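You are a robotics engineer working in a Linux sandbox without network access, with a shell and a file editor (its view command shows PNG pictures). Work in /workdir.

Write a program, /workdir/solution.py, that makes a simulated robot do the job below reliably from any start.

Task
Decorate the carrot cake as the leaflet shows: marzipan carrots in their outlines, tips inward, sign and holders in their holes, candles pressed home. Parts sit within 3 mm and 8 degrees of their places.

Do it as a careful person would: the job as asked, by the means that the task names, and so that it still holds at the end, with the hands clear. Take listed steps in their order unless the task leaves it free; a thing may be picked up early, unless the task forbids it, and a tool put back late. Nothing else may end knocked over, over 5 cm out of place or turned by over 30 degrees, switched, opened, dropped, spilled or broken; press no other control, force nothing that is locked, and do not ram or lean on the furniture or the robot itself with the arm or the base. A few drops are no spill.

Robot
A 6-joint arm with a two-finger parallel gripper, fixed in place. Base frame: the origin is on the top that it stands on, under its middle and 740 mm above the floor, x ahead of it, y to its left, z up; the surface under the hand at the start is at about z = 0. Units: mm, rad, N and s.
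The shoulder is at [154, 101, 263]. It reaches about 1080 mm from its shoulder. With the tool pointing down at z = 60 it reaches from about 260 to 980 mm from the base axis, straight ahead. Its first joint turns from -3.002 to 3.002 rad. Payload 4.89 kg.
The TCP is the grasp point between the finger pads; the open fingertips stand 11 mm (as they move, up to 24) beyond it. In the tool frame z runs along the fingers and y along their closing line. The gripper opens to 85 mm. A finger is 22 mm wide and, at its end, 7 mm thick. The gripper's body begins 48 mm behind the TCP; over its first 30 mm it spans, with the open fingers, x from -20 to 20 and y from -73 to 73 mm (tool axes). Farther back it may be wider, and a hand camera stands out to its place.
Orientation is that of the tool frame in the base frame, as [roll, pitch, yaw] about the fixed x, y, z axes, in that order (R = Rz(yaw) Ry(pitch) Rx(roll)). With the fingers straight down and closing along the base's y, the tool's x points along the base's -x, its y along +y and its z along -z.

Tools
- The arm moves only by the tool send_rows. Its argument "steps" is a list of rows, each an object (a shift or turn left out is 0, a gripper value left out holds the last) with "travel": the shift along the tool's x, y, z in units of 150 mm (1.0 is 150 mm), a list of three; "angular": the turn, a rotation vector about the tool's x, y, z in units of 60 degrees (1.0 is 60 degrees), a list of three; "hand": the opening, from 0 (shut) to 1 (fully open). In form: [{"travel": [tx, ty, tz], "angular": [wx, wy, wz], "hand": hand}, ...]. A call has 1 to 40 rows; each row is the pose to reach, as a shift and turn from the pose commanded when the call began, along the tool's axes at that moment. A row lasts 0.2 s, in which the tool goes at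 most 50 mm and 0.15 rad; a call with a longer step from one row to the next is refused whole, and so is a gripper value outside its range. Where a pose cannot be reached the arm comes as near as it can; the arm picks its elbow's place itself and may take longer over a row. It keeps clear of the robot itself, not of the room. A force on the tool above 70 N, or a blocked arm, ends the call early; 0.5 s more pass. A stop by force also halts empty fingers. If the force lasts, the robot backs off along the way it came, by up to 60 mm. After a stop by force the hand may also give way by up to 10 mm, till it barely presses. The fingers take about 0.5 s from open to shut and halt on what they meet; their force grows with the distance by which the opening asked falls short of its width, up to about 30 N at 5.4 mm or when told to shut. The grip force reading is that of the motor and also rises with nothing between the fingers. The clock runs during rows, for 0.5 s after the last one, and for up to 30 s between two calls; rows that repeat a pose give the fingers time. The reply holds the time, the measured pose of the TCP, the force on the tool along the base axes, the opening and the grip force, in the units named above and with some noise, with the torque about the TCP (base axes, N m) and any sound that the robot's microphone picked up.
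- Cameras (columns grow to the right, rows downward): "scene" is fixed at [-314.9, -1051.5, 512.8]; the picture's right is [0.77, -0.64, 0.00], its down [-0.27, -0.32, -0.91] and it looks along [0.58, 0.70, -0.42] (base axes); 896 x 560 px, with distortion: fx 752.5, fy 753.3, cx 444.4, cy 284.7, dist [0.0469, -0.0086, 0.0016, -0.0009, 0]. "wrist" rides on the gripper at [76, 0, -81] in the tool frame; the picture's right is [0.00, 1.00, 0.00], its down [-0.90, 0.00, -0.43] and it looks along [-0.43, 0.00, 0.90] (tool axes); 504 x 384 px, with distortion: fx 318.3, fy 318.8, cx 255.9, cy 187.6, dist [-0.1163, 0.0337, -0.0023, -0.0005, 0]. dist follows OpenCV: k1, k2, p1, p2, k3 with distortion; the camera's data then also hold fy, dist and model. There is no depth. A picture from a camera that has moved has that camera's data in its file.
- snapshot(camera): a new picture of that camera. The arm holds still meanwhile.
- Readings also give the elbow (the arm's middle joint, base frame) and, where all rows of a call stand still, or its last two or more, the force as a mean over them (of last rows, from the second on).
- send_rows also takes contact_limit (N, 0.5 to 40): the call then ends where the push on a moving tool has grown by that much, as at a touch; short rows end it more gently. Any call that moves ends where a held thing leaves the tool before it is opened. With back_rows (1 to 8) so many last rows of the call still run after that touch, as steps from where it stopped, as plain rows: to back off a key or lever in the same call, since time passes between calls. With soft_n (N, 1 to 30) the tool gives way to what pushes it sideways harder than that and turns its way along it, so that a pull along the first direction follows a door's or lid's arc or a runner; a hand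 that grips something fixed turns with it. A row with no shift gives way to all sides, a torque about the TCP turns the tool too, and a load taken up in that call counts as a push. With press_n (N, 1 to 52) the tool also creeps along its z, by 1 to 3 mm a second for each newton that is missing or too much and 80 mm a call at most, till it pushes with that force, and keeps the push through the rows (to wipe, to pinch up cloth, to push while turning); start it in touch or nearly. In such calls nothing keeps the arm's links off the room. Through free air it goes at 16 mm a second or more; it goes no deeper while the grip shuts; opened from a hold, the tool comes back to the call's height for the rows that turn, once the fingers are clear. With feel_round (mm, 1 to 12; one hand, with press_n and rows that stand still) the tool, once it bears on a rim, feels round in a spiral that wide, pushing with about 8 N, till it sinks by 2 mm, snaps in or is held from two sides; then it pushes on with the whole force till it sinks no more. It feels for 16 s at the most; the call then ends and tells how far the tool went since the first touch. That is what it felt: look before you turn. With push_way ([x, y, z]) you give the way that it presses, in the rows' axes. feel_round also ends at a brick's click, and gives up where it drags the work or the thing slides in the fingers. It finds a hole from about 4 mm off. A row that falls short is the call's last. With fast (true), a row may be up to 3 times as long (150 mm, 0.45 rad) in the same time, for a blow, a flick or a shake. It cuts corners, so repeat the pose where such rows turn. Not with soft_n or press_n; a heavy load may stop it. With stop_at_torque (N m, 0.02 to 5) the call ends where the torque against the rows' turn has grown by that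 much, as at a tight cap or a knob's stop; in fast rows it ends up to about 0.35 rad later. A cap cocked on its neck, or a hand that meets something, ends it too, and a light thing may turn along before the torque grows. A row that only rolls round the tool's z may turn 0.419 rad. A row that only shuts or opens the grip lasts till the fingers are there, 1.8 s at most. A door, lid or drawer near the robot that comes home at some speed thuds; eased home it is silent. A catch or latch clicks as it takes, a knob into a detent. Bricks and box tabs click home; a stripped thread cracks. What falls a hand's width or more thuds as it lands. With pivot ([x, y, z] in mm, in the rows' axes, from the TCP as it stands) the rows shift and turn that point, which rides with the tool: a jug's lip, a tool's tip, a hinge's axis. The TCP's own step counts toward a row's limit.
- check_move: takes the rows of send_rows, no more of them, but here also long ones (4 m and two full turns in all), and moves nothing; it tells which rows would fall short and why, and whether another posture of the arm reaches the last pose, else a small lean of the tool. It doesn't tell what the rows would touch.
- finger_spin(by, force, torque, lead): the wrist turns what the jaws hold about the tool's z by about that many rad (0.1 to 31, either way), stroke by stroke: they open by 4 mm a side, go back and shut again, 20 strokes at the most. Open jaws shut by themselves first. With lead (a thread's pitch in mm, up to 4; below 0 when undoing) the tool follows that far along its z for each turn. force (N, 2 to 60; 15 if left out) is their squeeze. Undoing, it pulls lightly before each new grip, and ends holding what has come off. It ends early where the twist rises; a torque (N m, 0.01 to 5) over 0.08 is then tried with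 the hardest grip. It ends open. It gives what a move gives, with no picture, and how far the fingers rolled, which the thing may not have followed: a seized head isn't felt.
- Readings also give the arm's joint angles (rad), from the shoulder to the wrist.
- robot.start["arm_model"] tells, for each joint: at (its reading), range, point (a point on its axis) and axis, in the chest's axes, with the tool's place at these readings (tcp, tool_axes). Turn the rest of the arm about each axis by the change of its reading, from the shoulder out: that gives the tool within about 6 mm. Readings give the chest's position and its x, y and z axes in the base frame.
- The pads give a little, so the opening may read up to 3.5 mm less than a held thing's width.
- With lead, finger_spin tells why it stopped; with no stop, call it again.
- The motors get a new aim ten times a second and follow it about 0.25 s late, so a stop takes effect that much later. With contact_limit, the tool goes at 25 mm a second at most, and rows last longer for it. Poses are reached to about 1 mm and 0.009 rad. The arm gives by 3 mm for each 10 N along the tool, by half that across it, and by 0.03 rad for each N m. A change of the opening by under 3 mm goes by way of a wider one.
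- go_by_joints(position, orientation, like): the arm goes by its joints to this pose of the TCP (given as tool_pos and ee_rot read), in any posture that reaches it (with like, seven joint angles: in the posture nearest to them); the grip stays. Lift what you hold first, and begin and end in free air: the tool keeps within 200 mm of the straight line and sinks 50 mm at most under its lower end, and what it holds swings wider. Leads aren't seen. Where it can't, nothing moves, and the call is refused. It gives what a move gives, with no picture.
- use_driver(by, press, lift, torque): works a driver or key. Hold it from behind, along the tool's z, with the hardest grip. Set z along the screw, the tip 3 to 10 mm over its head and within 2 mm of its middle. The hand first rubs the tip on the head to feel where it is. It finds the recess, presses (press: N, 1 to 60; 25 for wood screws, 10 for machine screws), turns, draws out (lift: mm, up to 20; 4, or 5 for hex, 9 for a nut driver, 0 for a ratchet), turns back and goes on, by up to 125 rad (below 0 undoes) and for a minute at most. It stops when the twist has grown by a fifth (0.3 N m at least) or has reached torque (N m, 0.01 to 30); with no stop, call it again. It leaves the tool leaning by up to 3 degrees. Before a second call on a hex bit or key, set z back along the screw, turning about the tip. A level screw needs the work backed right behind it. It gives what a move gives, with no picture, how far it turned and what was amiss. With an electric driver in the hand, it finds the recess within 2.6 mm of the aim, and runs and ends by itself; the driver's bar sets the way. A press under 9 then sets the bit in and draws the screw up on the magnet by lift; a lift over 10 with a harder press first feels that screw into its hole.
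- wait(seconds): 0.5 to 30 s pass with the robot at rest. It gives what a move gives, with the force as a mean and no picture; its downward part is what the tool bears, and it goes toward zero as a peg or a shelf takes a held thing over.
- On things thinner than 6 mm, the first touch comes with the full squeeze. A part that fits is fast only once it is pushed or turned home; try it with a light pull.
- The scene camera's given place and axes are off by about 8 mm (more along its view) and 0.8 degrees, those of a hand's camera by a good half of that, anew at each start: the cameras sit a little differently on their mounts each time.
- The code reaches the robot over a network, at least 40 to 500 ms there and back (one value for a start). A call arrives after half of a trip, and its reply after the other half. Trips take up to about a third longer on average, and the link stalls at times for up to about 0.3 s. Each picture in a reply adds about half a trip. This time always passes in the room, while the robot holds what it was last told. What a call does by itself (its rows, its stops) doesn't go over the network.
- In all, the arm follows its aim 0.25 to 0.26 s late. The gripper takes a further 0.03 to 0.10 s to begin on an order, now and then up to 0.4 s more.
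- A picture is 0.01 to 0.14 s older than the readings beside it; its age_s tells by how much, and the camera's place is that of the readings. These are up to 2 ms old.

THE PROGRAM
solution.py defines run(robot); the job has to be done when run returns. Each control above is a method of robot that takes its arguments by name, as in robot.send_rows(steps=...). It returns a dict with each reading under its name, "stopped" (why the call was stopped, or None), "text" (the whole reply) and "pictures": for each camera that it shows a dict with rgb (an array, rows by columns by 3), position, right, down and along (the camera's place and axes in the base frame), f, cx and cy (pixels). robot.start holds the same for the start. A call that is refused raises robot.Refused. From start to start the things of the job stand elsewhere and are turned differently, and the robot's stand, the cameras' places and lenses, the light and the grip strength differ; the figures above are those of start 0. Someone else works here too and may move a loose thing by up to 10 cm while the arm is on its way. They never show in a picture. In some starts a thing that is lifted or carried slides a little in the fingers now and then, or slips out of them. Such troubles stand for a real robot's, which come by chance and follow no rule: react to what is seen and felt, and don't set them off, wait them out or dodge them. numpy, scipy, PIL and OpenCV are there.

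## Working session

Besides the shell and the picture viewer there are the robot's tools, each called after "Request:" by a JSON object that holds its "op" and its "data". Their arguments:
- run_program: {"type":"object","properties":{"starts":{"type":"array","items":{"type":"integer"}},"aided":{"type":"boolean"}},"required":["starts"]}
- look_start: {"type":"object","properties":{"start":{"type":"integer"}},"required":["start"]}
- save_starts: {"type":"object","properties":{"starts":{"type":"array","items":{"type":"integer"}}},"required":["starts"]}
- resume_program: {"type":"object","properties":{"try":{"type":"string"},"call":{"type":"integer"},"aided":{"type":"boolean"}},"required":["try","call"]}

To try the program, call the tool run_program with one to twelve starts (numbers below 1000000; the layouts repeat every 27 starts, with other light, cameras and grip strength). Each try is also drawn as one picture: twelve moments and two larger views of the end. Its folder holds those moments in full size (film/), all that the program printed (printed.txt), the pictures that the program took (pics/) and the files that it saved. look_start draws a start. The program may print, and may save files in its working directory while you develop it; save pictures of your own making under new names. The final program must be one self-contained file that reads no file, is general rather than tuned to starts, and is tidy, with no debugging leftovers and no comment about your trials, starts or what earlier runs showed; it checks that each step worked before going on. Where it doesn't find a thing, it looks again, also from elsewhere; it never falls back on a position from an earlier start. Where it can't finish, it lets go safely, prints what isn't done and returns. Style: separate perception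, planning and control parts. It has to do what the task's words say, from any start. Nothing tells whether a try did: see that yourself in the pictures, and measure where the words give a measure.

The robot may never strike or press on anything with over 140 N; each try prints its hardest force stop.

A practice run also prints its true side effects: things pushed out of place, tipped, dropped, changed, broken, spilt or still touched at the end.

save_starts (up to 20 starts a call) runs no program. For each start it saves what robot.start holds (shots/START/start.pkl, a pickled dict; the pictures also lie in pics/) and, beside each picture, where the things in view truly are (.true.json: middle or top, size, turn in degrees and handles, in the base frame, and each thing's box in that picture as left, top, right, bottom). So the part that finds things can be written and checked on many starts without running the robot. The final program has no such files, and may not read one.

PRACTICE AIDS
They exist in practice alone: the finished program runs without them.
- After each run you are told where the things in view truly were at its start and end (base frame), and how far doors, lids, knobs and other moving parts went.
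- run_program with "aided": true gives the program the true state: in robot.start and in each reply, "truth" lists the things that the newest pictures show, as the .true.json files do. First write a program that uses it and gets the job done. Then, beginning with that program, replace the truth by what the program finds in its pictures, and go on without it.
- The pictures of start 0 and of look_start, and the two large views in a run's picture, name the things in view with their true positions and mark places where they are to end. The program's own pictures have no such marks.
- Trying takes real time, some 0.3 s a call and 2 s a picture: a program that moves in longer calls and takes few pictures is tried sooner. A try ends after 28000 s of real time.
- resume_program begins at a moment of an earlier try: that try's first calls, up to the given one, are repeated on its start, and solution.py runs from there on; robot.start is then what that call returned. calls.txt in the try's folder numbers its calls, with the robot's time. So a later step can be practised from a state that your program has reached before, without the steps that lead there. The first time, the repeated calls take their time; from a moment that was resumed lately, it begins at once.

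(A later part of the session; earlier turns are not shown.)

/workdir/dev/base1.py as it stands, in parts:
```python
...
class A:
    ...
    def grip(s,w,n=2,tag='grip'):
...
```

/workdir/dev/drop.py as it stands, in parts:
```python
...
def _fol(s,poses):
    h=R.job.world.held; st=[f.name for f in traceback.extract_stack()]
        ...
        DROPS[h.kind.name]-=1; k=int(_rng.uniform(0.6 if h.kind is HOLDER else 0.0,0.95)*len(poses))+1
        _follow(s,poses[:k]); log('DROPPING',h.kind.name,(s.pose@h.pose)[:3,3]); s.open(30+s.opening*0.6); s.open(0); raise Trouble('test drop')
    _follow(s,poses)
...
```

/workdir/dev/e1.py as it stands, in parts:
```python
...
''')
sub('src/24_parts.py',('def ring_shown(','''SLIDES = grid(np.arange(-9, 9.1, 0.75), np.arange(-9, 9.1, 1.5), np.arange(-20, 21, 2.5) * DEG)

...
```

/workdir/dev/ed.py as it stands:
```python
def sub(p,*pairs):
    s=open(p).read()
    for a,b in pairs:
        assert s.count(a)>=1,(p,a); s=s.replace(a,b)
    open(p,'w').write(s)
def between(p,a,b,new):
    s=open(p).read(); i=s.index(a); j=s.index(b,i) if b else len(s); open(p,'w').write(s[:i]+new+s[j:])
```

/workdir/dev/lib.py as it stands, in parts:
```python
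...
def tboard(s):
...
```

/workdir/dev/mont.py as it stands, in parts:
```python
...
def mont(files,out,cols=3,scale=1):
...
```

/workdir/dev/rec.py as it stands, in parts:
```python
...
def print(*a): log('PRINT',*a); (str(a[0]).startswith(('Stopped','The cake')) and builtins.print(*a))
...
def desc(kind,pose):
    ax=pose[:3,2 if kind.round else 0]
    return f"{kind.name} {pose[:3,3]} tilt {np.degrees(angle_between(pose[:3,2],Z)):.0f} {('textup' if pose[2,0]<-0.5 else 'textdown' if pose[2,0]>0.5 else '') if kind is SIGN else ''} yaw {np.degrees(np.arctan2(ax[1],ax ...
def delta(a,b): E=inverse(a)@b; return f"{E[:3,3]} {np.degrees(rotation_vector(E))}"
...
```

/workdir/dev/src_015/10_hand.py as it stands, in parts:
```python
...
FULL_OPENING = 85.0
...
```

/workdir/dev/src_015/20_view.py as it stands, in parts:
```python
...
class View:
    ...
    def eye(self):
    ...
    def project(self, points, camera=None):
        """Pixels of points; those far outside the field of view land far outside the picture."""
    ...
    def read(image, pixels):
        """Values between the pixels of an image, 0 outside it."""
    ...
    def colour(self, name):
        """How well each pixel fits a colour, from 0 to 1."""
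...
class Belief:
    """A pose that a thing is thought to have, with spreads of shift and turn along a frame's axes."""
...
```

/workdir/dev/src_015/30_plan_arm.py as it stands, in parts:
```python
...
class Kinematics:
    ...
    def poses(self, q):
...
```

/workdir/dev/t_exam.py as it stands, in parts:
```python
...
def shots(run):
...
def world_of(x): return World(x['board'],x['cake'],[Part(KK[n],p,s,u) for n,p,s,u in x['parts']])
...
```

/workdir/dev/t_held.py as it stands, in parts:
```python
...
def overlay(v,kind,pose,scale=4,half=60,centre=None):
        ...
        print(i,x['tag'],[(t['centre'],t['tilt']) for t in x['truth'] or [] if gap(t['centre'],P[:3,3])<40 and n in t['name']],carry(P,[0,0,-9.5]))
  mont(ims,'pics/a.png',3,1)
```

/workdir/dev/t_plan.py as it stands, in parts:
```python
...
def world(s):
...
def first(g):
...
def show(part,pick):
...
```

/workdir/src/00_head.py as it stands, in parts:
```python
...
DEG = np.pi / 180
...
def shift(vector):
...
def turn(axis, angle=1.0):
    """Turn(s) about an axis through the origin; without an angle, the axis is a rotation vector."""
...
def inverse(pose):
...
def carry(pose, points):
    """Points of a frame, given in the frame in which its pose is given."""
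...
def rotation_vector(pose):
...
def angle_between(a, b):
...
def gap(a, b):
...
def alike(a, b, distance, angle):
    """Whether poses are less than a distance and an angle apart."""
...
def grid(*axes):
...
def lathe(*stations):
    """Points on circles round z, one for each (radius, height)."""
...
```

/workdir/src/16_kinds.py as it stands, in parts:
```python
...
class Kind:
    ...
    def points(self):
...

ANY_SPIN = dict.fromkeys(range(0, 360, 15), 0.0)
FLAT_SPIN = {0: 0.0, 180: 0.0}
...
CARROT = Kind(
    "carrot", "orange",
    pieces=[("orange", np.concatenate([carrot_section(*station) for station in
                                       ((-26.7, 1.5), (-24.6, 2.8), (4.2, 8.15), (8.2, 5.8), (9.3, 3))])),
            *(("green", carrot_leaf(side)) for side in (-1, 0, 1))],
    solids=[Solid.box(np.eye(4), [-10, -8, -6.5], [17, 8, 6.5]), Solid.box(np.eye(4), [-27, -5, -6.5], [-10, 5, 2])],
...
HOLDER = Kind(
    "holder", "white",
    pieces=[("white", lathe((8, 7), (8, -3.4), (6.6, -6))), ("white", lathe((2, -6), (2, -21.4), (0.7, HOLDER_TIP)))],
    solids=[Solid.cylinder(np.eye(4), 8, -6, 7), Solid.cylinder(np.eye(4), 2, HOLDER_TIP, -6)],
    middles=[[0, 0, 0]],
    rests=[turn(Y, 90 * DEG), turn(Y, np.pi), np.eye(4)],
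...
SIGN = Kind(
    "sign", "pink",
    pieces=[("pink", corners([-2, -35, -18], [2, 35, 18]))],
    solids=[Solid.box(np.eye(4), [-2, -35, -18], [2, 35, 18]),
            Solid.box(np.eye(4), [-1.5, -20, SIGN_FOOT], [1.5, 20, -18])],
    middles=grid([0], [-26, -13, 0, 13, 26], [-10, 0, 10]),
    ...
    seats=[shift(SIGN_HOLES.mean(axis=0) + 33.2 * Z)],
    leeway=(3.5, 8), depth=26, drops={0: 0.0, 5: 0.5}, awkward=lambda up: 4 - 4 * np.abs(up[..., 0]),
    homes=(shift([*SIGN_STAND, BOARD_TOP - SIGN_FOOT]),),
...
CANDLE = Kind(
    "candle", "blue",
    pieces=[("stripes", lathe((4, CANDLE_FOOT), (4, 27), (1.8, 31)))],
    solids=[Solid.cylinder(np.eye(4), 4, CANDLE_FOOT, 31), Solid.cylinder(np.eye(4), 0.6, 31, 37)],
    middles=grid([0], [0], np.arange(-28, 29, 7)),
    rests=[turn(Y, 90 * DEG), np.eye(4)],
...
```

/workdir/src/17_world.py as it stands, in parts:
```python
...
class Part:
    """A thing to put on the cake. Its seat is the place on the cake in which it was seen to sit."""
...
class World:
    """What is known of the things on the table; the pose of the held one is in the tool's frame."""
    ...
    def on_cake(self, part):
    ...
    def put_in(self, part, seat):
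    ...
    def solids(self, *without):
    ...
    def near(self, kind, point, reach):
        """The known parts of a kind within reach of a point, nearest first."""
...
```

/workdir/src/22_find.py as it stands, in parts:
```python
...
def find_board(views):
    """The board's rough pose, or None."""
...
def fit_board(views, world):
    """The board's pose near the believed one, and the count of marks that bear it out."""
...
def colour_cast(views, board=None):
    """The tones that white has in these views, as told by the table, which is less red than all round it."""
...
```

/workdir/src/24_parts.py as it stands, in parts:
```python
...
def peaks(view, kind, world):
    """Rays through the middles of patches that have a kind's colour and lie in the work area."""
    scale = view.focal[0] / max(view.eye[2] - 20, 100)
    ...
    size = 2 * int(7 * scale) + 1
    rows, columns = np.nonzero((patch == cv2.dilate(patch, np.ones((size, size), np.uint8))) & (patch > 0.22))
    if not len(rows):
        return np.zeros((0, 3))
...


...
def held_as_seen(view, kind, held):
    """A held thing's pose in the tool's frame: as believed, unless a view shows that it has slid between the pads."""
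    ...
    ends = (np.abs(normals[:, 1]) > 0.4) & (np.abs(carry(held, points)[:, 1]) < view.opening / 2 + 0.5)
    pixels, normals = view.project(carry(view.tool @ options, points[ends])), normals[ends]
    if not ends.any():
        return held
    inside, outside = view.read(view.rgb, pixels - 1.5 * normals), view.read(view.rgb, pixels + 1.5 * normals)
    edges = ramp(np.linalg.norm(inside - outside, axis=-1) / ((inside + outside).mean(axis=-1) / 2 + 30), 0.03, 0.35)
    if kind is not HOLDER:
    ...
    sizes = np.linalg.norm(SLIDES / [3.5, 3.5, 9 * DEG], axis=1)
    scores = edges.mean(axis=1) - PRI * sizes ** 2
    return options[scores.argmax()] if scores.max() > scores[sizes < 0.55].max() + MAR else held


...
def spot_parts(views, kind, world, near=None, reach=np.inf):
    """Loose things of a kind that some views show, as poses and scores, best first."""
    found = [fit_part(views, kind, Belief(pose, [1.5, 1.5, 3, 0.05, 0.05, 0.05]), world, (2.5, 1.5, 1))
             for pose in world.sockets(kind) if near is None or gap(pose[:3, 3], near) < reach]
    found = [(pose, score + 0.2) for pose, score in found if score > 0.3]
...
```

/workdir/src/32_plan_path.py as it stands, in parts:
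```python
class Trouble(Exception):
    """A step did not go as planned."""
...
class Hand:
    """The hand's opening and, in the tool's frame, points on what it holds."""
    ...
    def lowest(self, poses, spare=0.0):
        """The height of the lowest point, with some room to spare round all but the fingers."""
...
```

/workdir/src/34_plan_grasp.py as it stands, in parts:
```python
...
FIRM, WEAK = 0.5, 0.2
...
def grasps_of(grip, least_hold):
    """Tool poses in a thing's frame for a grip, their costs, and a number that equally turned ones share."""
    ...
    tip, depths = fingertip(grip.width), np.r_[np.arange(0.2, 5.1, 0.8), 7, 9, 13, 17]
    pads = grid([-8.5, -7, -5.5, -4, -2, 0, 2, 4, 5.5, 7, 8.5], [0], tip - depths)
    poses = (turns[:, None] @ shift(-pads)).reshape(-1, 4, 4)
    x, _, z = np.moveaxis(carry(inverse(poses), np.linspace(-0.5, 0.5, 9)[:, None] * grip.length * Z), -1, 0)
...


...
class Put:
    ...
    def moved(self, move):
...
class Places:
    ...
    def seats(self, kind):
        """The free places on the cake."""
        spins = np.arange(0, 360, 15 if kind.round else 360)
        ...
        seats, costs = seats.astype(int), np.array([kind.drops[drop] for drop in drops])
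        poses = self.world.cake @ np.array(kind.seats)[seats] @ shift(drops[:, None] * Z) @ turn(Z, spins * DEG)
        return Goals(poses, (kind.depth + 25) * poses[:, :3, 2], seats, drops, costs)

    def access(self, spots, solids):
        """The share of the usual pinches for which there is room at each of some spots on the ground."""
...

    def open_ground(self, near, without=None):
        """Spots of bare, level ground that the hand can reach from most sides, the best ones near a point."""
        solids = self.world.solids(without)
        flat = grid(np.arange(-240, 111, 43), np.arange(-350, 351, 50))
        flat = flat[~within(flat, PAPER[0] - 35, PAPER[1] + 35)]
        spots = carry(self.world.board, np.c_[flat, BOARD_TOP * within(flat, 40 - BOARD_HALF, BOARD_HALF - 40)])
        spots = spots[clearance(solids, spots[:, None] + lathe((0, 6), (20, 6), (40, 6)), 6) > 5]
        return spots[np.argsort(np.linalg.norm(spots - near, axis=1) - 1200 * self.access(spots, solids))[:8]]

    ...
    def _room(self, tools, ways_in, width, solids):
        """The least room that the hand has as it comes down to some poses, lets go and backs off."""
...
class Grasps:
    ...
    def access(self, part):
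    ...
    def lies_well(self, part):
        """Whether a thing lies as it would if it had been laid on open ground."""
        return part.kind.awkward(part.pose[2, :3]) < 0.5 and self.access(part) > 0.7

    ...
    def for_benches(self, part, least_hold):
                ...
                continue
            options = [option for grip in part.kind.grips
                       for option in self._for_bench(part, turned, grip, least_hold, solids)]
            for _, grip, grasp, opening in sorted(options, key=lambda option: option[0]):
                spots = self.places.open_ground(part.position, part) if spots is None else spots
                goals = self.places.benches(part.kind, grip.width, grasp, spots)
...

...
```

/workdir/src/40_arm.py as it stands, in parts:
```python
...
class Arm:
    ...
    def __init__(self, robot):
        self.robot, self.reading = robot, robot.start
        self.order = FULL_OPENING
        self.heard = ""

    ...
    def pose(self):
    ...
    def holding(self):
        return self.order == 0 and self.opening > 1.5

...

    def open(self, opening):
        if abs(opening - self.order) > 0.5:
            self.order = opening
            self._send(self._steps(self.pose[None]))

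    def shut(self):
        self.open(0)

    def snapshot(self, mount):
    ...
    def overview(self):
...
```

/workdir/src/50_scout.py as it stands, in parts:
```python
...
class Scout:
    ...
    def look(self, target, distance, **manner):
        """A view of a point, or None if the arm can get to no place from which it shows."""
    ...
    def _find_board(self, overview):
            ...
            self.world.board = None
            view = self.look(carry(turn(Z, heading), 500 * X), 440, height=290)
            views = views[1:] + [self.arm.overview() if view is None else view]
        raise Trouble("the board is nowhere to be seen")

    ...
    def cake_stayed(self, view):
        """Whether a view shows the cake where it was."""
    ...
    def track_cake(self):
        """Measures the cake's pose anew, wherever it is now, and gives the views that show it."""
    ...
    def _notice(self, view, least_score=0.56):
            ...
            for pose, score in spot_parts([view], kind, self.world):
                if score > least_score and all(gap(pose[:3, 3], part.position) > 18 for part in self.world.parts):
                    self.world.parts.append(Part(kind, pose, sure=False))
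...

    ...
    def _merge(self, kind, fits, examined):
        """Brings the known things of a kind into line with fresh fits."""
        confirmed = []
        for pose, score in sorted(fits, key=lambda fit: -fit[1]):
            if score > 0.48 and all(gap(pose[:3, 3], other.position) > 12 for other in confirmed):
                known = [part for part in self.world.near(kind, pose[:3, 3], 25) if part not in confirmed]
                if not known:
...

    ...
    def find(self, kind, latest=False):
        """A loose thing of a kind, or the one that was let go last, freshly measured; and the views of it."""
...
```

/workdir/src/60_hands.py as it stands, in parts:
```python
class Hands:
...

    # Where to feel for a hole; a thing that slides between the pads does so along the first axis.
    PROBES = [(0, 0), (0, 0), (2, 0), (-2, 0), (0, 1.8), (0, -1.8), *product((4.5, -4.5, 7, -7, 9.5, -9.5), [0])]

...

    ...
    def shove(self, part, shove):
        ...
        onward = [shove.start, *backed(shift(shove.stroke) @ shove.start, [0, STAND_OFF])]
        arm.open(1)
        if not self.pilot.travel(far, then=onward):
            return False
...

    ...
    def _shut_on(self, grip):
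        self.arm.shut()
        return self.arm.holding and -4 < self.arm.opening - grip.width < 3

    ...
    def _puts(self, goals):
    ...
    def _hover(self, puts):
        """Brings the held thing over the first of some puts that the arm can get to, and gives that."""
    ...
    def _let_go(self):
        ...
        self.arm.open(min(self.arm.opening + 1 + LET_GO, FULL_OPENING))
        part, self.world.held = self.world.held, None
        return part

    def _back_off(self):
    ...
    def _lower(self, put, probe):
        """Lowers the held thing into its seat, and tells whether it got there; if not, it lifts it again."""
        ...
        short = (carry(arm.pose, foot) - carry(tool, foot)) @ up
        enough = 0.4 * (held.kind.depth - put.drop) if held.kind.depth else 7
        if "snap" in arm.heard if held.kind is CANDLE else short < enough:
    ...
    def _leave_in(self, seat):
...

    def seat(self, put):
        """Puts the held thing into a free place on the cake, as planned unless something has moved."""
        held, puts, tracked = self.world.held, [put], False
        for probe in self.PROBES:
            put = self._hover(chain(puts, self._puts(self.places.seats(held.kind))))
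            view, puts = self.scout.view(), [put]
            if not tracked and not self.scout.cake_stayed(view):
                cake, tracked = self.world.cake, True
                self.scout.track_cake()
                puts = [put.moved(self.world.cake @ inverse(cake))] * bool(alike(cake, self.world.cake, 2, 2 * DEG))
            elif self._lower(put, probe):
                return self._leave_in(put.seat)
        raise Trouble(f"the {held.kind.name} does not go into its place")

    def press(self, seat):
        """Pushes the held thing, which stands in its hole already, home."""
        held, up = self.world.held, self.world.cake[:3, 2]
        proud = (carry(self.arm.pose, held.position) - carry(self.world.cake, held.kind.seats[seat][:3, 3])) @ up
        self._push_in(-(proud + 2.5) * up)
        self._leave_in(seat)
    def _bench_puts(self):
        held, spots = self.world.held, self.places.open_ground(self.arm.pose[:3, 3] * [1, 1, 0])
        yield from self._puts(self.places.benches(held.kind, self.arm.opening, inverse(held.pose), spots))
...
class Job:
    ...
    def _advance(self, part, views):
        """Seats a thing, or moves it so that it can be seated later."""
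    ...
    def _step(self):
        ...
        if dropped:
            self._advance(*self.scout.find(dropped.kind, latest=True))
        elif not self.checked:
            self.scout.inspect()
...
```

```bash
cd /workdir && cat > dev/e2.py <<'E'
from ed import *
sub('src/24_parts.py',('PRI * sizes','0.03 * sizes'),
('    return options[scores.argmax()] if scores.max() > scores[sizes < 0.55].max() + MAR else held',
 '    lead = scores.max() - scores[sizes < 0.55].max()\n    return options[scores.argmax()] if lead > (0.15 if kind is HOLDER else 0.08) else held'),
('''    pixels, normals = view.project(carry(view.tool @ options, points[ends])), normals[ends]
    if not ends.any():
        return held
''','''    if not ends.any():
        return held
    pixels, normals = view.project(carry(view.tool @ options, points[ends])), normals[ends]
'''))
between('src/60_hands.py','    def seat(self, put):','    def press(','''    def seat(self, put):
        """Puts the held thing into a free place on the cake, as planned unless something has moved."""
        held, puts, probes, tracked, slides = self.world.held, [put], list(self.PROBES), False, 0
        while probes and slides < 4:
            put = self._hover(chain(puts, self._puts(self.places.seats(held.kind))))
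            view, puts = self.scout.view(), [put]
            seen = held_as_seen(view, held.kind, held.pose)
            if seen is not held.pose:
                print(f"The {held.kind.name} has slid in the fingers.")
                held.pose, puts, probes, slides = seen, [], list(self.PROBES), slides + 1
            elif not tracked and not self.scout.cake_stayed(view):
                cake, tracked = self.world.cake, True
                self.scout.track_cake()
                puts = [put.moved(self.world.cake @ inverse(cake))] * bool(alike(cake, self.world.cake, 2, 2 * DEG))
            elif self._lower(put, probes.pop(0)):
                return self._leave_in(put.seat)
        raise Trouble(f"the {held.kind.name} does not go into its place")

''')
sub('src/60_hands.py',
('PROBES = [(0, 0), (0, 0), (2, 0), (-2, 0), (0, 1.8), (0, -1.8), *product((4.5, -4.5, 7, -7, 9.5, -9.5), [0])]',
 'PROBES = [(0, 0), (2.2, 0), (-2.2, 0), (0, 1.8), (0, -1.8), *product((4.5, -4.5, 7, -7, 9.5, -9.5), [0])]'),
('''        self.arm.shut()
        return self.arm.holding and''','''        self.arm.squeeze(grip.width)
        return self.arm.holding and'''),
('self.places.open_ground(self.arm.pose[:3, 3] * [1, 1, 0])','self.places.open_ground(self.world.held.kind, self.arm.pose[:3, 3] * [1, 1, 0])'),
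("        held, spots = self.world.held, self.places.open_ground(self.world.held.kind, self.arm.pose[:3, 3] * [1, 1, 0])\n",
 "        held = self.world.held\n        spots = self.places.open_ground(held.kind, self.arm.pose[:3, 3] * [1, 1, 0])\n"),
('arm.open(1)\n','arm.open(0)\n'),
('enough = 0.4 * (held.kind.depth - put.drop) if held.kind.depth else 7','enough = 0.5 * (held.kind.depth - put.drop) - 1.4 if held.kind.depth else 7'))
sub('src/40_arm.py',
('''        self.order = FULL_OPENING
''','''        self.order, self.squeezing = FULL_OPENING, False
'''),
('return self.order == 0 and self.opening > 1.5','return self.squeezing and self.opening > self.order + 1.5'),
('''    def open(self, opening):
        if abs''','''    def open(self, opening):
        self.squeezing = False
        if abs'''),
('''    def shut(self):
        self.open(0)
''','''    def squeeze(self, width):
        """Grips with the full force, but shuts no farther than that takes, for the fingers grow as they shut."""
        self.open(max(width - 16, 0))
        self.squeezing = True
'''))
sub('src/34_plan_grasp.py',
('def open_ground(self, near, without=None):','def open_ground(self, kind, near, without=None):'),
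('        solids = self.world.solids(without)\n        flat = grid','        solids, radius = self.world.solids(without), 1.3 * np.linalg.norm(kind.skin, axis=1).max() + 4\n        flat = grid'),
('lathe((0, 6), (20, 6), (40, 6)), 6)','lathe(*grid(np.linspace(0, radius, 5), [6])), 6)'),
('self.places.open_ground(part.position, part)','self.places.open_ground(part.kind, part.position, part)'))
sub('src/50_scout.py',('''            view = self.look(carry(turn(Z, heading), 500 * X), 440, height=290)
            views = views[1:] + [self.arm.overview() if view is None else view]
''','''            view = self.look(carry(turn(Z, heading), 500 * X), 440, height=290) or self.arm.overview()
            view.cast = colour_cast([view])
            views = [*(earlier for earlier in views if earlier.tool is not None), view]
'''))
E
./py dev/e2.py; sed -i 's/s.open(30+s.opening\*0.6); s.open(0)/s.open(min(30+s.opening,85)); s.open(0)/' dev/drop.py
cat > dev/t_c2.py <<'E'
from t_exam import *
def err(B,s):
    if B is None: return np.array([999,999,999.])
    E=inverse(tboard(s%27))@B; return np.r_[E[:2,3],np.degrees(rotation_vector(E)[2])].round(1)
S=shots('020_start34'); V=[x['view'] for x in S]
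w=World(S[0]['board']); V[0].cast=colour_cast(V[:1],w.board); print(V[0].cast,fit_board(V[:1],w)[1],[colour_cast([v]) for v in V],flush=True)
for v in V: v.cast=colour_cast([v])
print(err(find_board(V[1:2]),34),err(find_board(V[1:4]),34))
for run in ('020_start27','020_start30','020_start31','019_start0','019_start28','017_start5','017_start8','017_start18','015_start14','015_start20'):
    S=shots(run); V=[x['view'] for x in S if '_calibrate' in x['tag']]; print(run,S[-1]['cast'],colour_cast(V,S[-1]['board']),colour_cast([S[0]['view']],S[0]['board']),colour_cast([S[0]['view']]))
E
./py dev/t_c2.py
cat > dev/t_c3.py <<'E'
from t_exam import *
from t_held import overlay
S=shots('020_start31'); x=S[14]; w=world_of(x); V=[S[13]['view'],x['view']]
t=[t for t in x['truth'] if 'holder' in t['name'] and t['centre'][2]>60]; print(t)
c=np.array(t[0]['centre'],float)
for p,sc in spot_parts(V,HOLDER,w,c,60): print(p[:3,3],np.degrees(angle_between(p[:3,2],Z)),sc)
ims=[]
for v in V:
    print([np.linalg.norm(np.cross(c-v.eye,r)).round() for r in peaks(v,HOLDER,w)])
    ims+=[v.rgb.astype(np.uint8),np.repeat((v.colour('white')*255).astype(np.uint8)[...,None],3,2)]
mont(ims,'pics/a.png',4,0.8)
E
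./py dev/t_c3.py
```

```text
[ 0.16 -0.14] 67 [array([ 0.16, -0.15]), array([ 0.15, -0.16]), array([ 0.16, -0.14]), array([ 0.16, -0.15]), array([ 0.15, -0.15]), array([ 0.25, -0.14])]
[-4.1  0.  -0. ] [-0.6  3.5 -0. ]
020_start27 [ 0.01 -0.03] [ 0.   -0.03] [-0.   -0.04] [-0.   -0.04]
020_start30 [ 0.01 -0.02] [ 0.01 -0.03] [ 0.   -0.03] [ 0.   -0.03]
020_start31 [-0.01 -0.02] [-0.01 -0.02] [-0.02 -0.02] [-0.02 -0.02]
019_start0 [ 0.01 -0.07] [ 0.01 -0.07] [ 0.01 -0.08] [ 0.01 -0.07]
019_start28 [ 0.05 -0.07] [ 0.05 -0.07] [ 0.05 -0.07] [ 0.05 -0.07]
017_start5 [ 0.06 -0.09] [ 0.06 -0.1 ] [ 0.06 -0.11] [ 0.06 -0.11]
017_start8 [ 0.01 -0.04] [ 0.01 -0.04] [ 0.01 -0.04] [ 0.01 -0.04]
017_start18 [-0.03 -0.02] [-0.03 -0.02] [-0.03 -0.02] [-0.03 -0.02]
015_start14 [-0.01 -0.03] [-0.01 -0.04] [-0.02 -0.05] [-0.02 -0.05]
015_start20 [ 0.01 -0.05] [ 0.01 -0.05] [ 0.01 -0.05] [ 0.01 -0.05]
[{'name': 'candle holder', 'centre': [536.0, -215.0, 95.0], 'size': [16.0, 16.0, 33.0], 'yaw': 119.0, 'tilt': 172, 'foot_top_z': [78.0, 113.0]}]
[ 536.94 -213.77   83.83] 179.9954567463224 0.43860771962132555
[np.float64(95.0), np.float64(3.0), np.float64(71.0), np.float64(41.0), np.float64(102.0), np.float64(50.0), np.float64(58.0), np.float64(98.0), np.float64(110.0), np.float64(60.0), np.float64(57.0), np.float64(49.0), np.float64(61.0), np.float64(70.0), np.float64(52.0), np.float64(20.0), np.float64(38.0), np.float64(117.0), np.float64(25.0), np.float64(28.0), np.float64(65.0)]
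[np.float64(3.0), np.float64(138.0), np.float64(58.0), np.float64(41.0), np.float64(74.0), np.float64(80.0), np.float64(78.0), np.float64(45.0), np.float64(72.0), np.float64(141.0), np.float64(87.0), np.float64(66.0), np.float64(69.0), np.float64(30.0), np.float64(94.0), np.float64(97.0), np.float64(93.0), np.float64(65.0), np.float64(59.0), np.float64(52.0), np.float64(147.0), np.float64(80.0), np.float64(144.0), np.float64(145.0), np.float64(150.0), np.float64(153.0), np.float64(32.0), np.float64(117.0), np.float64(110.0), np.float64(48.0), np.float64(151.0), np.float64(60.0), np.float64(50.0), np.float64(87.0), np.float64(112.0), np.float64(78.0), np.float64(60.0), np.float64(58.0), np.float64(75.0), np.float64(64.0), np.float64(67.0), np.float64(72.0)]
```

View /workdir/pics/a.png

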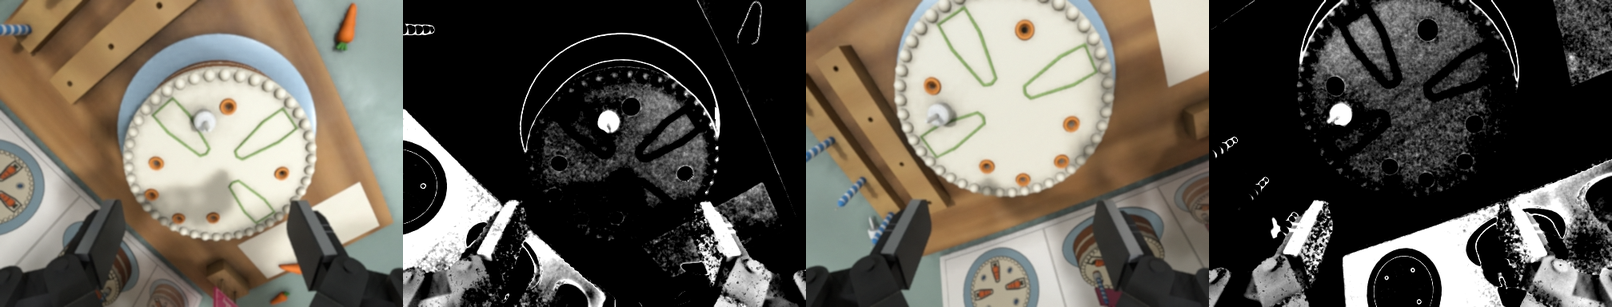

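```bash
cd /workdir && cat > dev/t_s1.py <<'E'
from t_exam import *
from t_held import overlay
ims=[]
for run,pairs in (('020_start31',(31,36,39,42,54,57,60,63)),('020_start27',(26,29,32,35,38)),('020_start30',None),('019_start30',None),('019_start31',None)):
  S=shots(run)
  if pairs is None:
      pairs=[];i=0
      while i<len(S)-1:
          if S[i]['tag']==S[i+1]['tag']=='examine' and any('sign' in t['name'] and np.abs(S[i]['view'].project(np.array(t['centre'],float))-S[i]['view'].centre).max()<120 for t in S[i]['truth']): pairs.append(i); i+=1
          i+=1
      pairs=pairs[1:4]
  for i in pairs:
    x=S[i+1]; w=world_of(x); V=[S[i]['view'],x['view']]
    T=[t for t in x['truth']+S[i]['truth'] if 'sign' in t['name']]
    if not T: continue
    t=T[0]; c=np.array(t['centre'],float); t0=time.time()
    F=spot_parts(V,SIGN,w,c,110)
    print(run[2:],i,t['centre'],t['tilt'],t['yaw'],'|',[((carry(p,[0,0,-20])-c).round(1).tolist(),round(np.degrees(angle_between(p[:3,2],Z))),round(np.degrees(np.arctan2(p[1,1],p[0,1]))-t['yaw']+90)%180-90,round(float(sc),2)) for p,sc in F[:2]],round(time.time()-t0))
    if F and len(sys.argv)>1 and f'{run[-2:]}:{i}' in sys.argv[1:]: ims+=[overlay(v,SIGN,F[0][0],2,90) for v in V]
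if ims: mont(ims,'pics/a.png',4,1)
E
./py dev/t_s1.py 31:54 31:36 27:32 27:35
```

```text
0_start31 31 [529.0, 13.0, 12.0] 90 -43.0 | [([0.5, 0.6, 0.0], 90, 0, 0.76)] 1
0_start31 36 [504.0, 0.0, 24.0] 108 -100.0 | [([0.7, 0.1, 3.4], 114, 0, 0.71)] 1
0_start31 39 [504.0, 1.0, 24.0] 108 -104.0 | [([0.2, -0.6, 2.0], 111, 0, 0.77)] 1
0_start31 42 [509.0, 3.0, 23.0] 107 -113.0 | [([0.5, -0.3, 2.1], 110, 0, 0.79)] 1
0_start31 54 [511.0, 5.0, 12.0] 90 -121.0 | [([-0.1, 0.9, 0.0], 90, -1, 0.51), ([8.0, -7.3, 27.4], 137, 0, 0.41)] 1
0_start31 57 [505.0, 7.0, 12.0] 90 -126.0 | [([0.3, -0.5, 0.0], 90, 0, 0.6)] 1
0_start31 60 [505.0, 6.0, 12.0] 90 -127.0 | [([-0.0, -0.1, 0.0], 90, 0, 0.61)] 1
0_start31 63 [506.0, 5.0, 2.0] 90 -124.0 | [] 0
0_start27 26 [309.0, -290.0, 48.0] 3 -90.0 | [([1.1, 0.2, -0.7], 1, 0, 1.07)] 0
0_start27 29 [305.0, -290.0, 48.0] 5 -90.0 | [([19.3, -5.8, -21.7], 48, -1, 0.22)] 1
0_start27 32 [305.0, -290.0, 48.0] 5 -90.0 | [] 1
0_start27 35 [305.0, -290.0, 48.0] 5 -90.0 | [([1.0, 0.1, -0.7], 4, 0, 0.57)] 0
0_start27 38 [305.0, -290.0, 48.0] 5 -90.0 | [([1.9, 0.1, 0.3], 2, 1, 0.57)] 0
0_start30 41 [577.0, -96.0, 92.0] 2 -43.0 | [([0.0, 1.1, 0.1], 4, 0, 0.83)] 0
0_start30 43 [577.0, -96.0, 92.0] 2 -43.0 | [([0.1, 0.4, 0.5], 4, 0, 0.95)] 0
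9_start30 25 [520.0, -84.0, 83.0] 88 -50.0 | [([0.6, -0.0, 7.1], 95, 0, 0.72), ([42.5, 11.9, 3.3], 90, 0, 0.3)] 2
9_start30 27 [520.0, -84.0, 83.0] 88 -50.0 | [([0.3, 0.0, 3.5], 90, 0, 0.62)] 1
9_start30 32 [392.0, -383.0, 2.0] 90 -101.0 | [([-0.3, 0.5, 0.0], 90, 0, 0.59)] 1
9_start31 19 [558.0, -124.0, 92.0] 2 -41.0 | [([-1.2, -0.9, 0.1], 1, 0, 0.77)] 0
9_start31 25 [558.0, -124.0, 92.0] 2 -41.0 | [([-1.2, -1.0, -0.6], 0, 0, 0.84)] 0
9_start31 52 [558.0, -124.0, 92.0] 2 -41.0 | [([3.4, 3.4, -0.1], 10, 1, 0.75)] 0
```

View /workdir/pics/a.png

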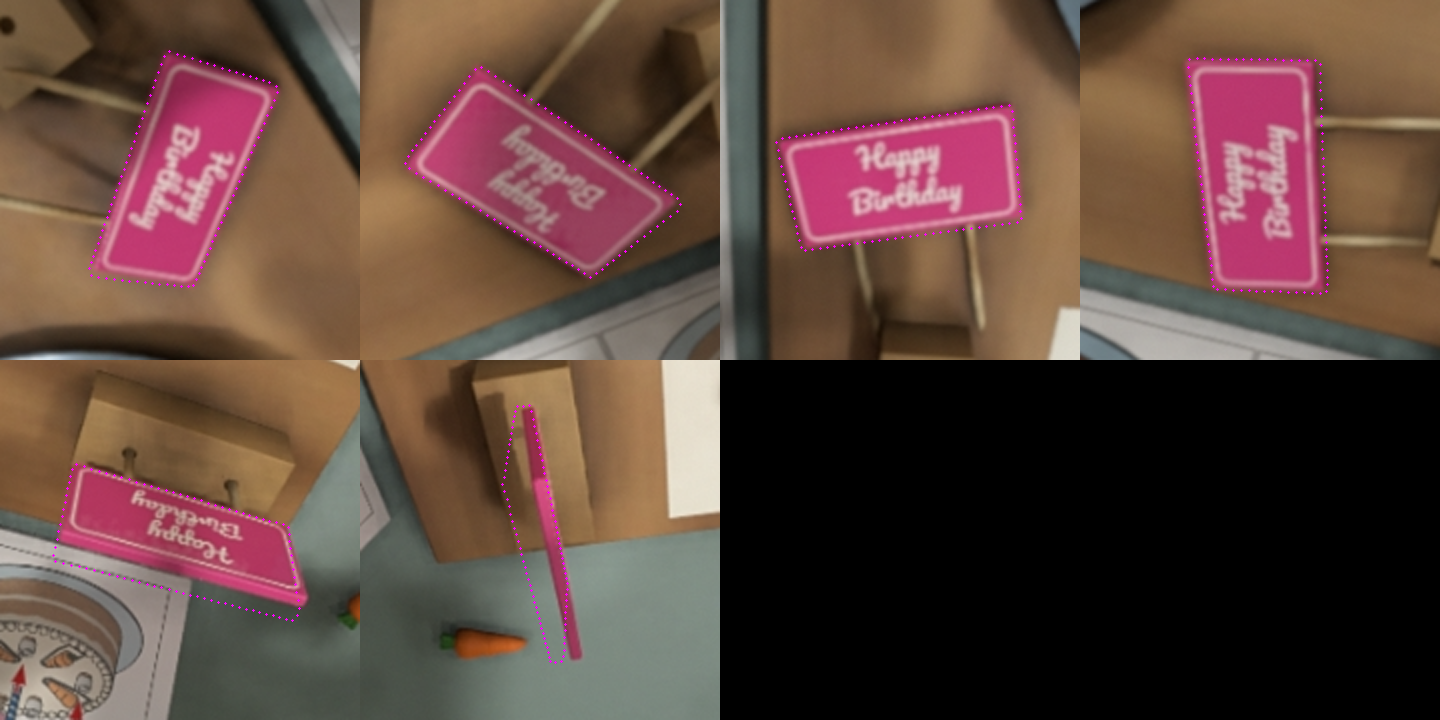

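```bash
cd /workdir && (sed -n '176,182p' runs/020_start31/log.txt; sed -n '370,427p' runs/020_start31/log.txt) | grep -v 'snap\|FIND\|ADVANCE' | tr -s ' ' | sed -E "s/\{'contact_limit': /{/; s/\['mean force.*//; s/#[0-9]+ t=[0-9.]+ //" | grep -B2 -A1 'rows 1 ' | grep -v '^--' | cut -c1-120 | head -40
```

```text
 rows 7 {4.0} [543.3, 28.6, 29.8] [-180. 0. -133.] F [-1.0, -0.6, 0.7] o 85.1 0.1 
 rows 2 [543.1, 28.6, 27.8] [-180. 0. -133.] F [0.9, 0.4, -0.1] o 85.1 0.0 
 rows 1 [543.2, 28.9, 28.3] [-180. 0. -133.] F [-1.2, -0.6, 3.4] o 69.7 33.4 
TOOK sign grip 1 o85>69.7 0 pad(0,0) bench
 rows 2 [532.0, -9.1, 27.3] [-180. -0. -72.] F [0.1, 0.5, -0.4] o 85.3 0.1 
 rows 2 [533.2, -8.6, 27.4] [-180. 0. -72.] F [0.2, 0.3, 0.2] o 85.3 0.0 
 rows 1 [534.5, -9.7, 37.5] [-180. -0. -72.] F [-4.2, 1.0, 26.5] o 0.1 24.1 
 rows 1 [534.5, -9.6, 37.5] [180. 0. -72.] F [0.6, -0.2, -0.3] o 85.5 0.1 
 rows 6 [531.9, -8.2, 87.4] [180. 0. -72.] F [0.5, -1.0, 0.2] o 85.5 0.0 
 rows 2 [522.2, -3.4, 27.6] [180. 0. 124.] F [-0.4, -0.4, -0.5] o 85.5 0.0 
 rows 2 [522.2, -2.4, 27.7] [180. 0. 124.] F [-1.0, 0.3, -0.2] o 85.5 0.0 
 rows 1 [523.4, -2.8, 37.7] [180. -0. 124.] F [-4.6, 1.4, 25.5] o 0.2 23.9 
 rows 1 [523.4, -2.9, 37.0] [180. -0. 124.] F [-0.1, -0.4, -0.1] o 85.2 0.0 
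 rows 7 [521.3, -3.6, 90.1] [-180. 0. 124.] F [0.5, 0.9, 0.6] o 85.2 0.0 
 rows 7 {4.0} [519.3, -2.4, 27.5] [-180. 0. -57.] F [0.1, 0.3, 0.0] o 85.2 0.1 
 rows 2 [519.3, -2.4, 27.6] [-180. 0. -57.] F [0.7, -1.3, -0.3] o 85.2 0.1 
 rows 1 [523.1, -2.9, 50.8] [-180. 1. -57.] F [-0.8, -0.8, 3.4] o 26.9 0.1 STOP stopped in row 1: the force on the tool 
 rows 1 [519.5, -2.9, 37.3] [-180. 0. -57.] F [0.1, 0.4, -0.6] o 85.3 0.0 
 rows 7 [520.4, -2.1, 99.1] [180. -0. -57.] F [-0.6, -0.1, 0.5] o 85.3 0.1 ['stops so far: 1, the hardest at 70 N']
```

```bash
cd /workdir && cat > dev/e3.py <<'E'
from ed import *
sub('src/34_plan_grasp.py',("options = [option for grip in part.kind.grips\n","options = [option for grip in part.kind.grips if not skew or grip.width < 20\n"))
sub('src/24_parts.py',
("Belief(pose, [1.5, 1.5, 3, 0.05, 0.05, 0.05]), world, (2.5, 1.5, 1))\n             for pose","Belief(pose, [2, 2, 3, 0.06, 0.06, 0.06]), world, (6, 4, 2.5, 1.5, 1))\n             for pose"),
("""    rows, columns = np.nonzero((patch == cv2.dilate(patch, np.ones((size, size), np.uint8))) & (patch > 0.22))
""","""    highest = patch == cv2.dilate(patch, np.ones((size, size), np.uint8))
    rows, columns = np.nonzero(highest & (patch > 0.22) & (patch > cv2.blur(patch, (4 * size, 4 * size)) + 0.13))
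"""))
sub('src/50_scout.py',("""            if score > 0.48 and all(gap(pose[:3, 3], other.position) > 12 for other in confirmed):
""","""            white_on_white = kind is HOLDER and self.world.on_cake(Part(kind, pose))
            if score > 0.48 - 0.13 * white_on_white and all(gap(pose[:3, 3], other.position) > 12 for other in confirmed):
"""))
sub('src/16_kinds.py',('awkward=lambda up: 4 - 4 * np.abs(up[..., 0]),','awkward=sign_awkwardness,'),
('ANY_SPIN = ','''def sign_awkwardness(up):
    """The sign is best taken up again if it falls with its lettering upward."""
    tilt = angle_between(up, -X) / DEG
    return np.where(tilt < 70, tilt / 35, 8 + np.abs(tilt - 180) / 35)


ANY_SPIN = '''))
E
./py dev/e3.py; ./py dev/t_s1.py | grep '_start27\|9_start31\|0_start30\|31 31\|31 54' | cut -c1-130; cat dev/t_plan.py | head -20
cat > dev/t_fp.py <<'E'
from t_exam import *
for run in sys.argv[1:]:
    S=shots(run); out=[]; t=time.time()
    for i in range(len(S)-1):
        if S[i]['tag']==S[i+1]['tag']=='inspect/track_cake' and len(out)<6:
            w=world_of(S[i+1]); F=spot_parts([S[i]['view'],S[i+1]['view']],HOLDER,w,w.cake[:3,3],85)
            F=[sc for p,sc in F if w.on_cake(Part(HOLDER,p)) and not w.near(HOLDER,p[:3,3],25)]
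            out.append(round(max(F,default=0),2))
    print(run,np.array(out),round(time.time()-t),flush=True)
E
./py dev/t_fp.py 020_start31 020_start27 017_start5 017_start18 017_start8 019_start28
```

```text
0_start31 31 [529.0, 13.0, 12.0] 90 -43.0 | [([0.5, 0.6, 0.0], 90, 0, 0.76)] 1
0_start31 54 [511.0, 5.0, 12.0] 90 -121.0 | [([-0.1, 0.9, 0.0], 90, -1, 0.51), ([8.0, -7.3, 27.4], 137, 0, 0.41)] 1
0_start27 26 [309.0, -290.0, 48.0] 3 -90.0 | [([1.1, 0.2, -0.8], 1, 0, 1.07)] 0
0_start27 29 [305.0, -290.0, 48.0] 5 -90.0 | [([-0.4, -0.4, 7.7], 5, 0, 0.57)] 0
0_start27 32 [305.0, -290.0, 48.0] 5 -90.0 | [([1.5, 0.2, -1.0], 7, 0, 0.89)] 0
0_start27 35 [305.0, -290.0, 48.0] 5 -90.0 | [([1.0, -0.7, -0.1], 7, -1, 1.03)] 0
0_start27 38 [305.0, -290.0, 48.0] 5 -90.0 | [([2.2, 0.3, -1.5], 6, -1, 1.11)] 0
0_start30 41 [577.0, -96.0, 92.0] 2 -43.0 | [([-0.1, 1.0, 0.1], 3, 0, 0.82)] 0
0_start30 43 [577.0, -96.0, 92.0] 2 -43.0 | [([0.1, 0.4, 0.5], 4, 0, 0.94)] 0
9_start31 19 [558.0, -124.0, 92.0] 2 -41.0 | [([-1.4, -1.4, -0.3], 0, 1, 0.85)] 0
9_start31 25 [558.0, -124.0, 92.0] 2 -41.0 | [([-1.1, -1.2, -0.7], 1, 0, 0.83)] 0
9_start31 52 [558.0, -124.0, 92.0] 2 -41.0 | [([2.9, 2.9, -0.6], 9, 1, 0.74)] 0
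from t_shape import *
W=pickle.load(open('dev/worlds.pkl','rb')); KK={k.name:k for k in LEAFLET_ORDER}
def world(s):
    w=World(tboard(s),C[s][1]); w.parts=[Part(KK[n],frame_along(p[:3,2],p[:3,3]) if KK[n].round else p) for n,p in W[s]]
    w.parts+=[Part(SIGN,w.board@shift([*SIGN_STAND,68]))]+[Part(CANDLE,w.board@shift([x,CANDLE_RACK_Y,41])) for x in RACK_HOLES_X]
    return w,Grasps(Places(Paths(Kinematics(TR.start(s)),w)))
def lean(T): return '%d'%np.degrees(angle_between(T[:3,2],-Z))
def first(g):
    t=time.process_time(); p=next(iter(g),None); return p,time.process_time()-t
def show(part,pick):
    g=pick.grip; c=carry(pick.held,g.frame[:3,3]); sk=np.degrees(np.linalg.norm(rotation_vector(pick.grasp@pick.held)))
    return f"g{part.kind.grips.index(g)} o{pick.opening:.0f} l{lean(part.pose@pick.grasp)}>{lean(pick.put.pose@inverse(pick.held))} pad({c[0]:.0f},{fingertip(g.width)-c[2]:.0f}) sk{sk:.0f} d{pick.put.drop:.0f} aw{part.kind.awkward(pick.put.pose[2,:3]):.1f}"
if __name__=='__main__':
  for s in map(int,sys.argv[1:]):
    w,G=world(s); print('==',s)
    for part in list(w.parts):
        if part.kind not in(CARROT,HOLDER): continue
        p,t=first(G.for_seats(part,FIRM)); line=f"{part.kind.name[0]} {part.position.round()} t{np.degrees(angle_between(part.pose[:3,2],Z)):.0f}"
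        if p:
            if t>3: print(line,'seat',show(part,p),'%.1fs'%t)
020_start31 [0.44 0.   0.  ] 17
020_start27 [0 0 0] 19
017_start5 [0 0 0 0 0 0] 48
017_start18 [0.28 0.   0.33 0.3  0.   0.  ] 72
017_start8 [0.23 0.27 0.29 0.   0.29 0.3 ] 68
019_start28 [0.29 0.   0.   0.28] 8
```

```bash
cd /workdir && cat > dev/e4.py <<'E'
from ed import *
sub('src/50_scout.py',("""            white_on_white = kind is HOLDER and self.world.on_cake(Part(kind, pose))
            if score > 0.48 - 0.13 * white_on_white and all(""","""            if score > least_score and all("""),
("""        confirmed = []
        for pose, score in sorted(fits""","""        white_on_white = kind is examined.kind is HOLDER and self.world.on_cake(examined)
        confirmed, least_score = [], 0.36 if white_on_white else 0.48
        for pose, score in sorted(fits"""))
E
./py dev/e4.py; cat > dev/t_lie.py <<'E'
from t_plan import *
def dressed(s,kinds):
    w,G=world(s); w.parts=[p for p in w.parts if p.kind in(SIGN,CANDLE)]
    for k in kinds:
        w.parts=[p for p in w.parts if p.kind is not k]
        for i in range(len(k.seats)): p=Part(k,np.eye(4)); w.put_in(p,i); w.parts.append(p)
    return w,G
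def opts(G,part):
    o=[]
    for name,f,h in(('F',G.for_seats,FIRM),('W',G.for_seats,WEAK),('bF',G.for_benches,FIRM),('bW',G.for_benches,WEAK)):
        p,t=first(f(part,h)); o.append(f"{name}:{show(part,p) if p else '-'}"+(f' {t:.0f}s' if t>3 else ''))
        if p: break
    return ' '.join(o)
rng=np.random.default_rng(1)
for s in map(int,sys.argv[2:]):
  if sys.argv[1]=='sign':
    for up in(1,-1):
        w,G=dressed(s,(CARROT,HOLDER)); w.parts=[p for p in w.parts if p.kind is not SIGN]
        sp=G.places.open_ground(SIGN,w.cake[:3,3])[0]; part=Part(SIGN,shift(sp+2*Z)@turn(Z,rng.uniform(0,7))@turn(Y,up*90*DEG)); w.parts.append(part)
        print(s,'textup' if part.pose[2,0]<0 else 'textdown',sp.round(),G.lies_well(part),opts(G,part),flush=True)
  else:
    for seat in range(4):
        w,G=dressed(s,(CARROT,HOLDER,SIGN,CANDLE)); w.parts=[p for p in w.parts if not(p.kind is CANDLE and p.seat==seat)]
        sp=G.places.open_ground(CANDLE,w.cake[:3,3])[0]; part=Part(CANDLE,shift(sp+4*Z)@turn(Z,rng.uniform(0,7))@turn(Y,90*DEG)); w.parts.append(part)
        print(s,seat,sp.round(),G.lies_well(part),opts(G,part),flush=True)
E
./py dev/t_lie.py sign 0 3 8 12 > /tmp/a & ./py dev/t_lie.py candle 0 3 8 12 > /tmp/b; wait; cat /tmp/a /tmp/b | cut -c1-170
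```

```text
0 textup [ -28. -770.    0.] True F:- W:- bF:g1 o85 l0>0 pad(0,0) sk0 d0 aw0.0
0 textdown [ -28. -770.    0.] False F:- W:- bF:g1 o85 l0>0 pad(0,0) sk0 d0 aw8.0
3 textup [ 419. -388.    0.] True F:- W:- bF:g1 o85 l0>0 pad(0,0) sk0 d0 aw0.0
3 textdown [ 419. -388.    0.] False F:- W:- bF:g1 o85 l0>0 pad(0,0) sk0 d0 aw8.0
8 textup [680. -72.   0.] True F:- W:- bF:g1 o85 l0>0 pad(0,0) sk0 d0 aw0.0
8 textdown [680. -72.   0.] False F:- W:- bF:g1 o85 l0>0 pad(0,0) sk0 d0 aw8.0
12 textup [730. -72.   0.] True F:- W:- bF:g1 o85 l0>0 pad(0,0) sk0 d0 aw0.0
12 textdown [730. -72.   0.] False F:- W:g1 o85 l14>69 pad(-8,0) sk0 d0 aw10.4
0 0 [ -28. -770.    0.] True F:- W:g1 o24 l29>60 pad(-7,1) sk0 d0 aw5.0
0 1 [ -28. -770.    0.] True F:- W:g0 o24 l14>75 pad(4,1) sk0 d0 aw5.0
0 2 [  15. -770.    0.] True F:- W:g0 o24 l14>75 pad(4,1) sk0 d0 aw5.0
0 3 [ -28. -770.    0.] True F:- W:g1 o24 l44>44 pad(7,0) sk0 d0 aw5.0
3 0 [ 419. -388.    0.] True F:- W:g1 o24 l30>59 pad(6,0) sk0 d0 aw5.0
3 1 [ 419. -388.    0.] True F:- W:g0 o24 l14>75 pad(4,1) sk0 d0 aw5.0
3 2 [ 419. -388.    0.] True F:- W:g0 o24 l14>75 pad(4,1) sk0 d0 aw5.0
3 3 [ 419. -388.    0.] True F:- W:g0 o24 l14>75 pad(4,1) sk0 d0 aw5.0
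8 0 [630. -72.   0.] True F:- W:- bF:g1 o24 l0>0 pad(0,3) sk0 d0 aw0.0
8 1 [630. -72.   0.] True F:- W:g1 o24 l45>44 pad(7,0) sk0 d0 aw5.0
8 2 [630. -72.   0.] True F:- W:g0 o24 l14>74 pad(4,1) sk0 d0 aw5.0
8 3 [630. -72.   0.] True F:- W:g0 o24 l14>74 pad(-4,1) sk0 d0 aw5.0
12 0 [ 430. -330.   10.] True F:- W:g0 o24 l14>76 pad(4,1) sk0 d0 aw5.0
12 1 [ 430. -330.   10.] True F:- W:g1 o24 l44>42 pad(-7,0) sk0 d0 aw5.0
12 2 [ 430. -330.   10.] True F:- W:g1 o24 l30>55 pad(7,1) sk0 d0 aw5.0
12 3 [ 430. -330.   10.] True F:- W:g0 o24 l14>73 pad(4,1) sk0 d0 aw5.0
```

```bash
cd /workdir && cat > dev/e5.py <<'E'
from ed import *
sub('src/34_plan_grasp.py',
("    pads = grid([-8.5, -7, -5.5, -4, -2, 0, 2, 4, 5.5, 7, 8.5], [0], tip - depths)\n",
 "    pads = grid([-8.5, -7, -5.5, -4, -2, 0, 2, 4, 5.5, 7, 8.5], [0], tip - depths + grip.thickness / 2.5)\n"),
("        return part.kind.awkward(part.pose[2, :3]) < 0.5 and self.access(part) > 0.7",
 "        return (part.kind is SIGN or part.kind.awkward(part.pose[2, :3]) < 0.5) and self.access(part) > 0.7"),
('''        """The free places on the cake."""''','''        """The free places on the cake. Candles fill those by the sign first, which only an upright hand reaches."""'''),
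("        poses = self.world.cake @ np.array(kind.seats)[seats]","        costs -= 0.01 * np.array(kind.seats)[seats, 0, 3] * (kind is CANDLE)\n        poses = self.world.cake @ np.array(kind.seats)[seats]"))
sub('src/60_hands.py',("""            self._advance(*self.scout.find(dropped.kind, latest=True))
""","""            part, views = self.scout.find(dropped.kind, latest=True)
            if self.world.on_cake(part):
                self._advance(part, views)
"""))
E
./py dev/e5.py; ./py dev/t_lie.py sign 0 3 8 > /tmp/a & ./py dev/t_lie.py sign 12 14 19 > /tmp/b; wait; cat /tmp/a /tmp/b | cut -c1-170
```

```text
0 textup [ -28. -770.    0.] True F:- W:- bF:g1 o85 l0>0 pad(0,0) sk0 d0 aw0.0
0 textdown [ -28. -770.    0.] True F:- W:- bF:g1 o85 l0>0 pad(0,0) sk0 d0 aw8.0
3 textup [ 419. -388.    0.] True F:- W:g1 o85 l44>45 pad(-9,-1) sk0 d0 aw10.6
3 textdown [ 419. -388.    0.] True F:- W:- bF:g1 o85 l0>0 pad(0,0) sk0 d0 aw8.0
8 textup [680. -72.   0.] True F:- W:g1 o85 l30>59 pad(7,-1) sk0 d0 aw10.6
8 textdown [680. -72.   0.] True F:- W:- bF:g1 o85 l0>0 pad(0,0) sk0 d0 aw8.0
12 textup [730. -72.   0.] True F:- W:- bF:g1 o85 l0>0 pad(0,0) sk0 d0 aw0.0
12 textdown [730. -72.   0.] True F:- W:g1 o85 l14>69 pad(6,-1) sk0 d0 aw10.4
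14 textup [  72. -670.    0.] True F:- W:g1 o85 l44>45 pad(8,-1) sk0 d0 aw10.6
14 textdown [  72. -670.    0.] True F:- W:- bF:g1 o85 l0>0 pad(0,0) sk0 d0 aw8.0
19 textup [  15. -720.    0.] True F:- W:- bF:g1 o85 l0>0 pad(0,0) sk0 d0 aw0.0
19 textdown [  15. -720.    0.] True F:- W:- bF:g1 o85 l0>0 pad(0,0) sk0 d0 aw8.0
```

```bash
cd /workdir && cat > dev/t_lie2.py <<'E'
exec(open('dev/t_lie.py').read().split('rng=')[0])
g=SIGN.grips[1]; gr,co,gp=grasps_of(g,0.05)
ang=np.degrees(np.arctan2(gr[:,0,2],-gr[:,2,2])).round()   # + : hand on the lettering's side
for s in (0,3,8,12,14,19):
    w,G=dressed(s,(CARROT,HOLDER)); w.parts=[p for p in w.parts if p.kind is not SIGN]; S=w.solids()
    goals=G.places.seats(SIGN); o=[]
    for a in range(-90,91,15):
        T=goals.poses[1]@gr[ang==a][::7]; r=G.places._room(T,np.tile(goals.ways_in[1],(len(T),1)),70,S); o.append('%d%s'%(a,'+' if r.max()>1 else '-' if np.isfinite(r.max()) else 'x'))
    print(s,' '.join(o))
sp=G.places.open_ground(SIGN,w.cake[:3,3])[0]
P=shift(sp+2*Z)@turn(Z,0)@turn(Y,90*DEG); T=P@gr
for a in range(15,91,15):
    m=(ang==a); h=Hand(70).lowest(T[m],3)-sp[2]; h2=Hand(85).lowest(T[m],3)-sp[2]; ok=(h>1)&(h2>1)
    print(a,ok.sum(),np.round(1-co[m][ok].min()/5,2) if ok.any() else '',h.max().round(1))
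E
./py dev/t_lie2.py
```

```text
0 -90x -75x -60- -45- -30+ -15+ 0+ 15+ 30+ 45+ 60x 75x 90x
3 -90- -75- -60- -45- -30+ -15+ 0+ 15+ 30+ 45+ 60x 75x 90x
8 -90x -75x -60x -45+ -30+ -15+ 0+ 15+ 30+ 45+ 60+ 75- 90-
12 -90- -75+ -60+ -45+ -30+ -15+ 0+ 15+ 30+ 45+ 60x 75x 90x
14 -90- -75- -60- -45+ -30+ -15+ 0+ 15+ 30+ 45+ 60x 75x 90x
19 -90x -75- -60- -45- -30+ -15+ 0+ 15+ 30+ 45- 60- 75x 90x
15 0  -22.2
30 0  0.5
45 2 0.21 1.2
60 6 0.25 2.0
75 18 0.44 2.7
90 66 0.72 3.4
```

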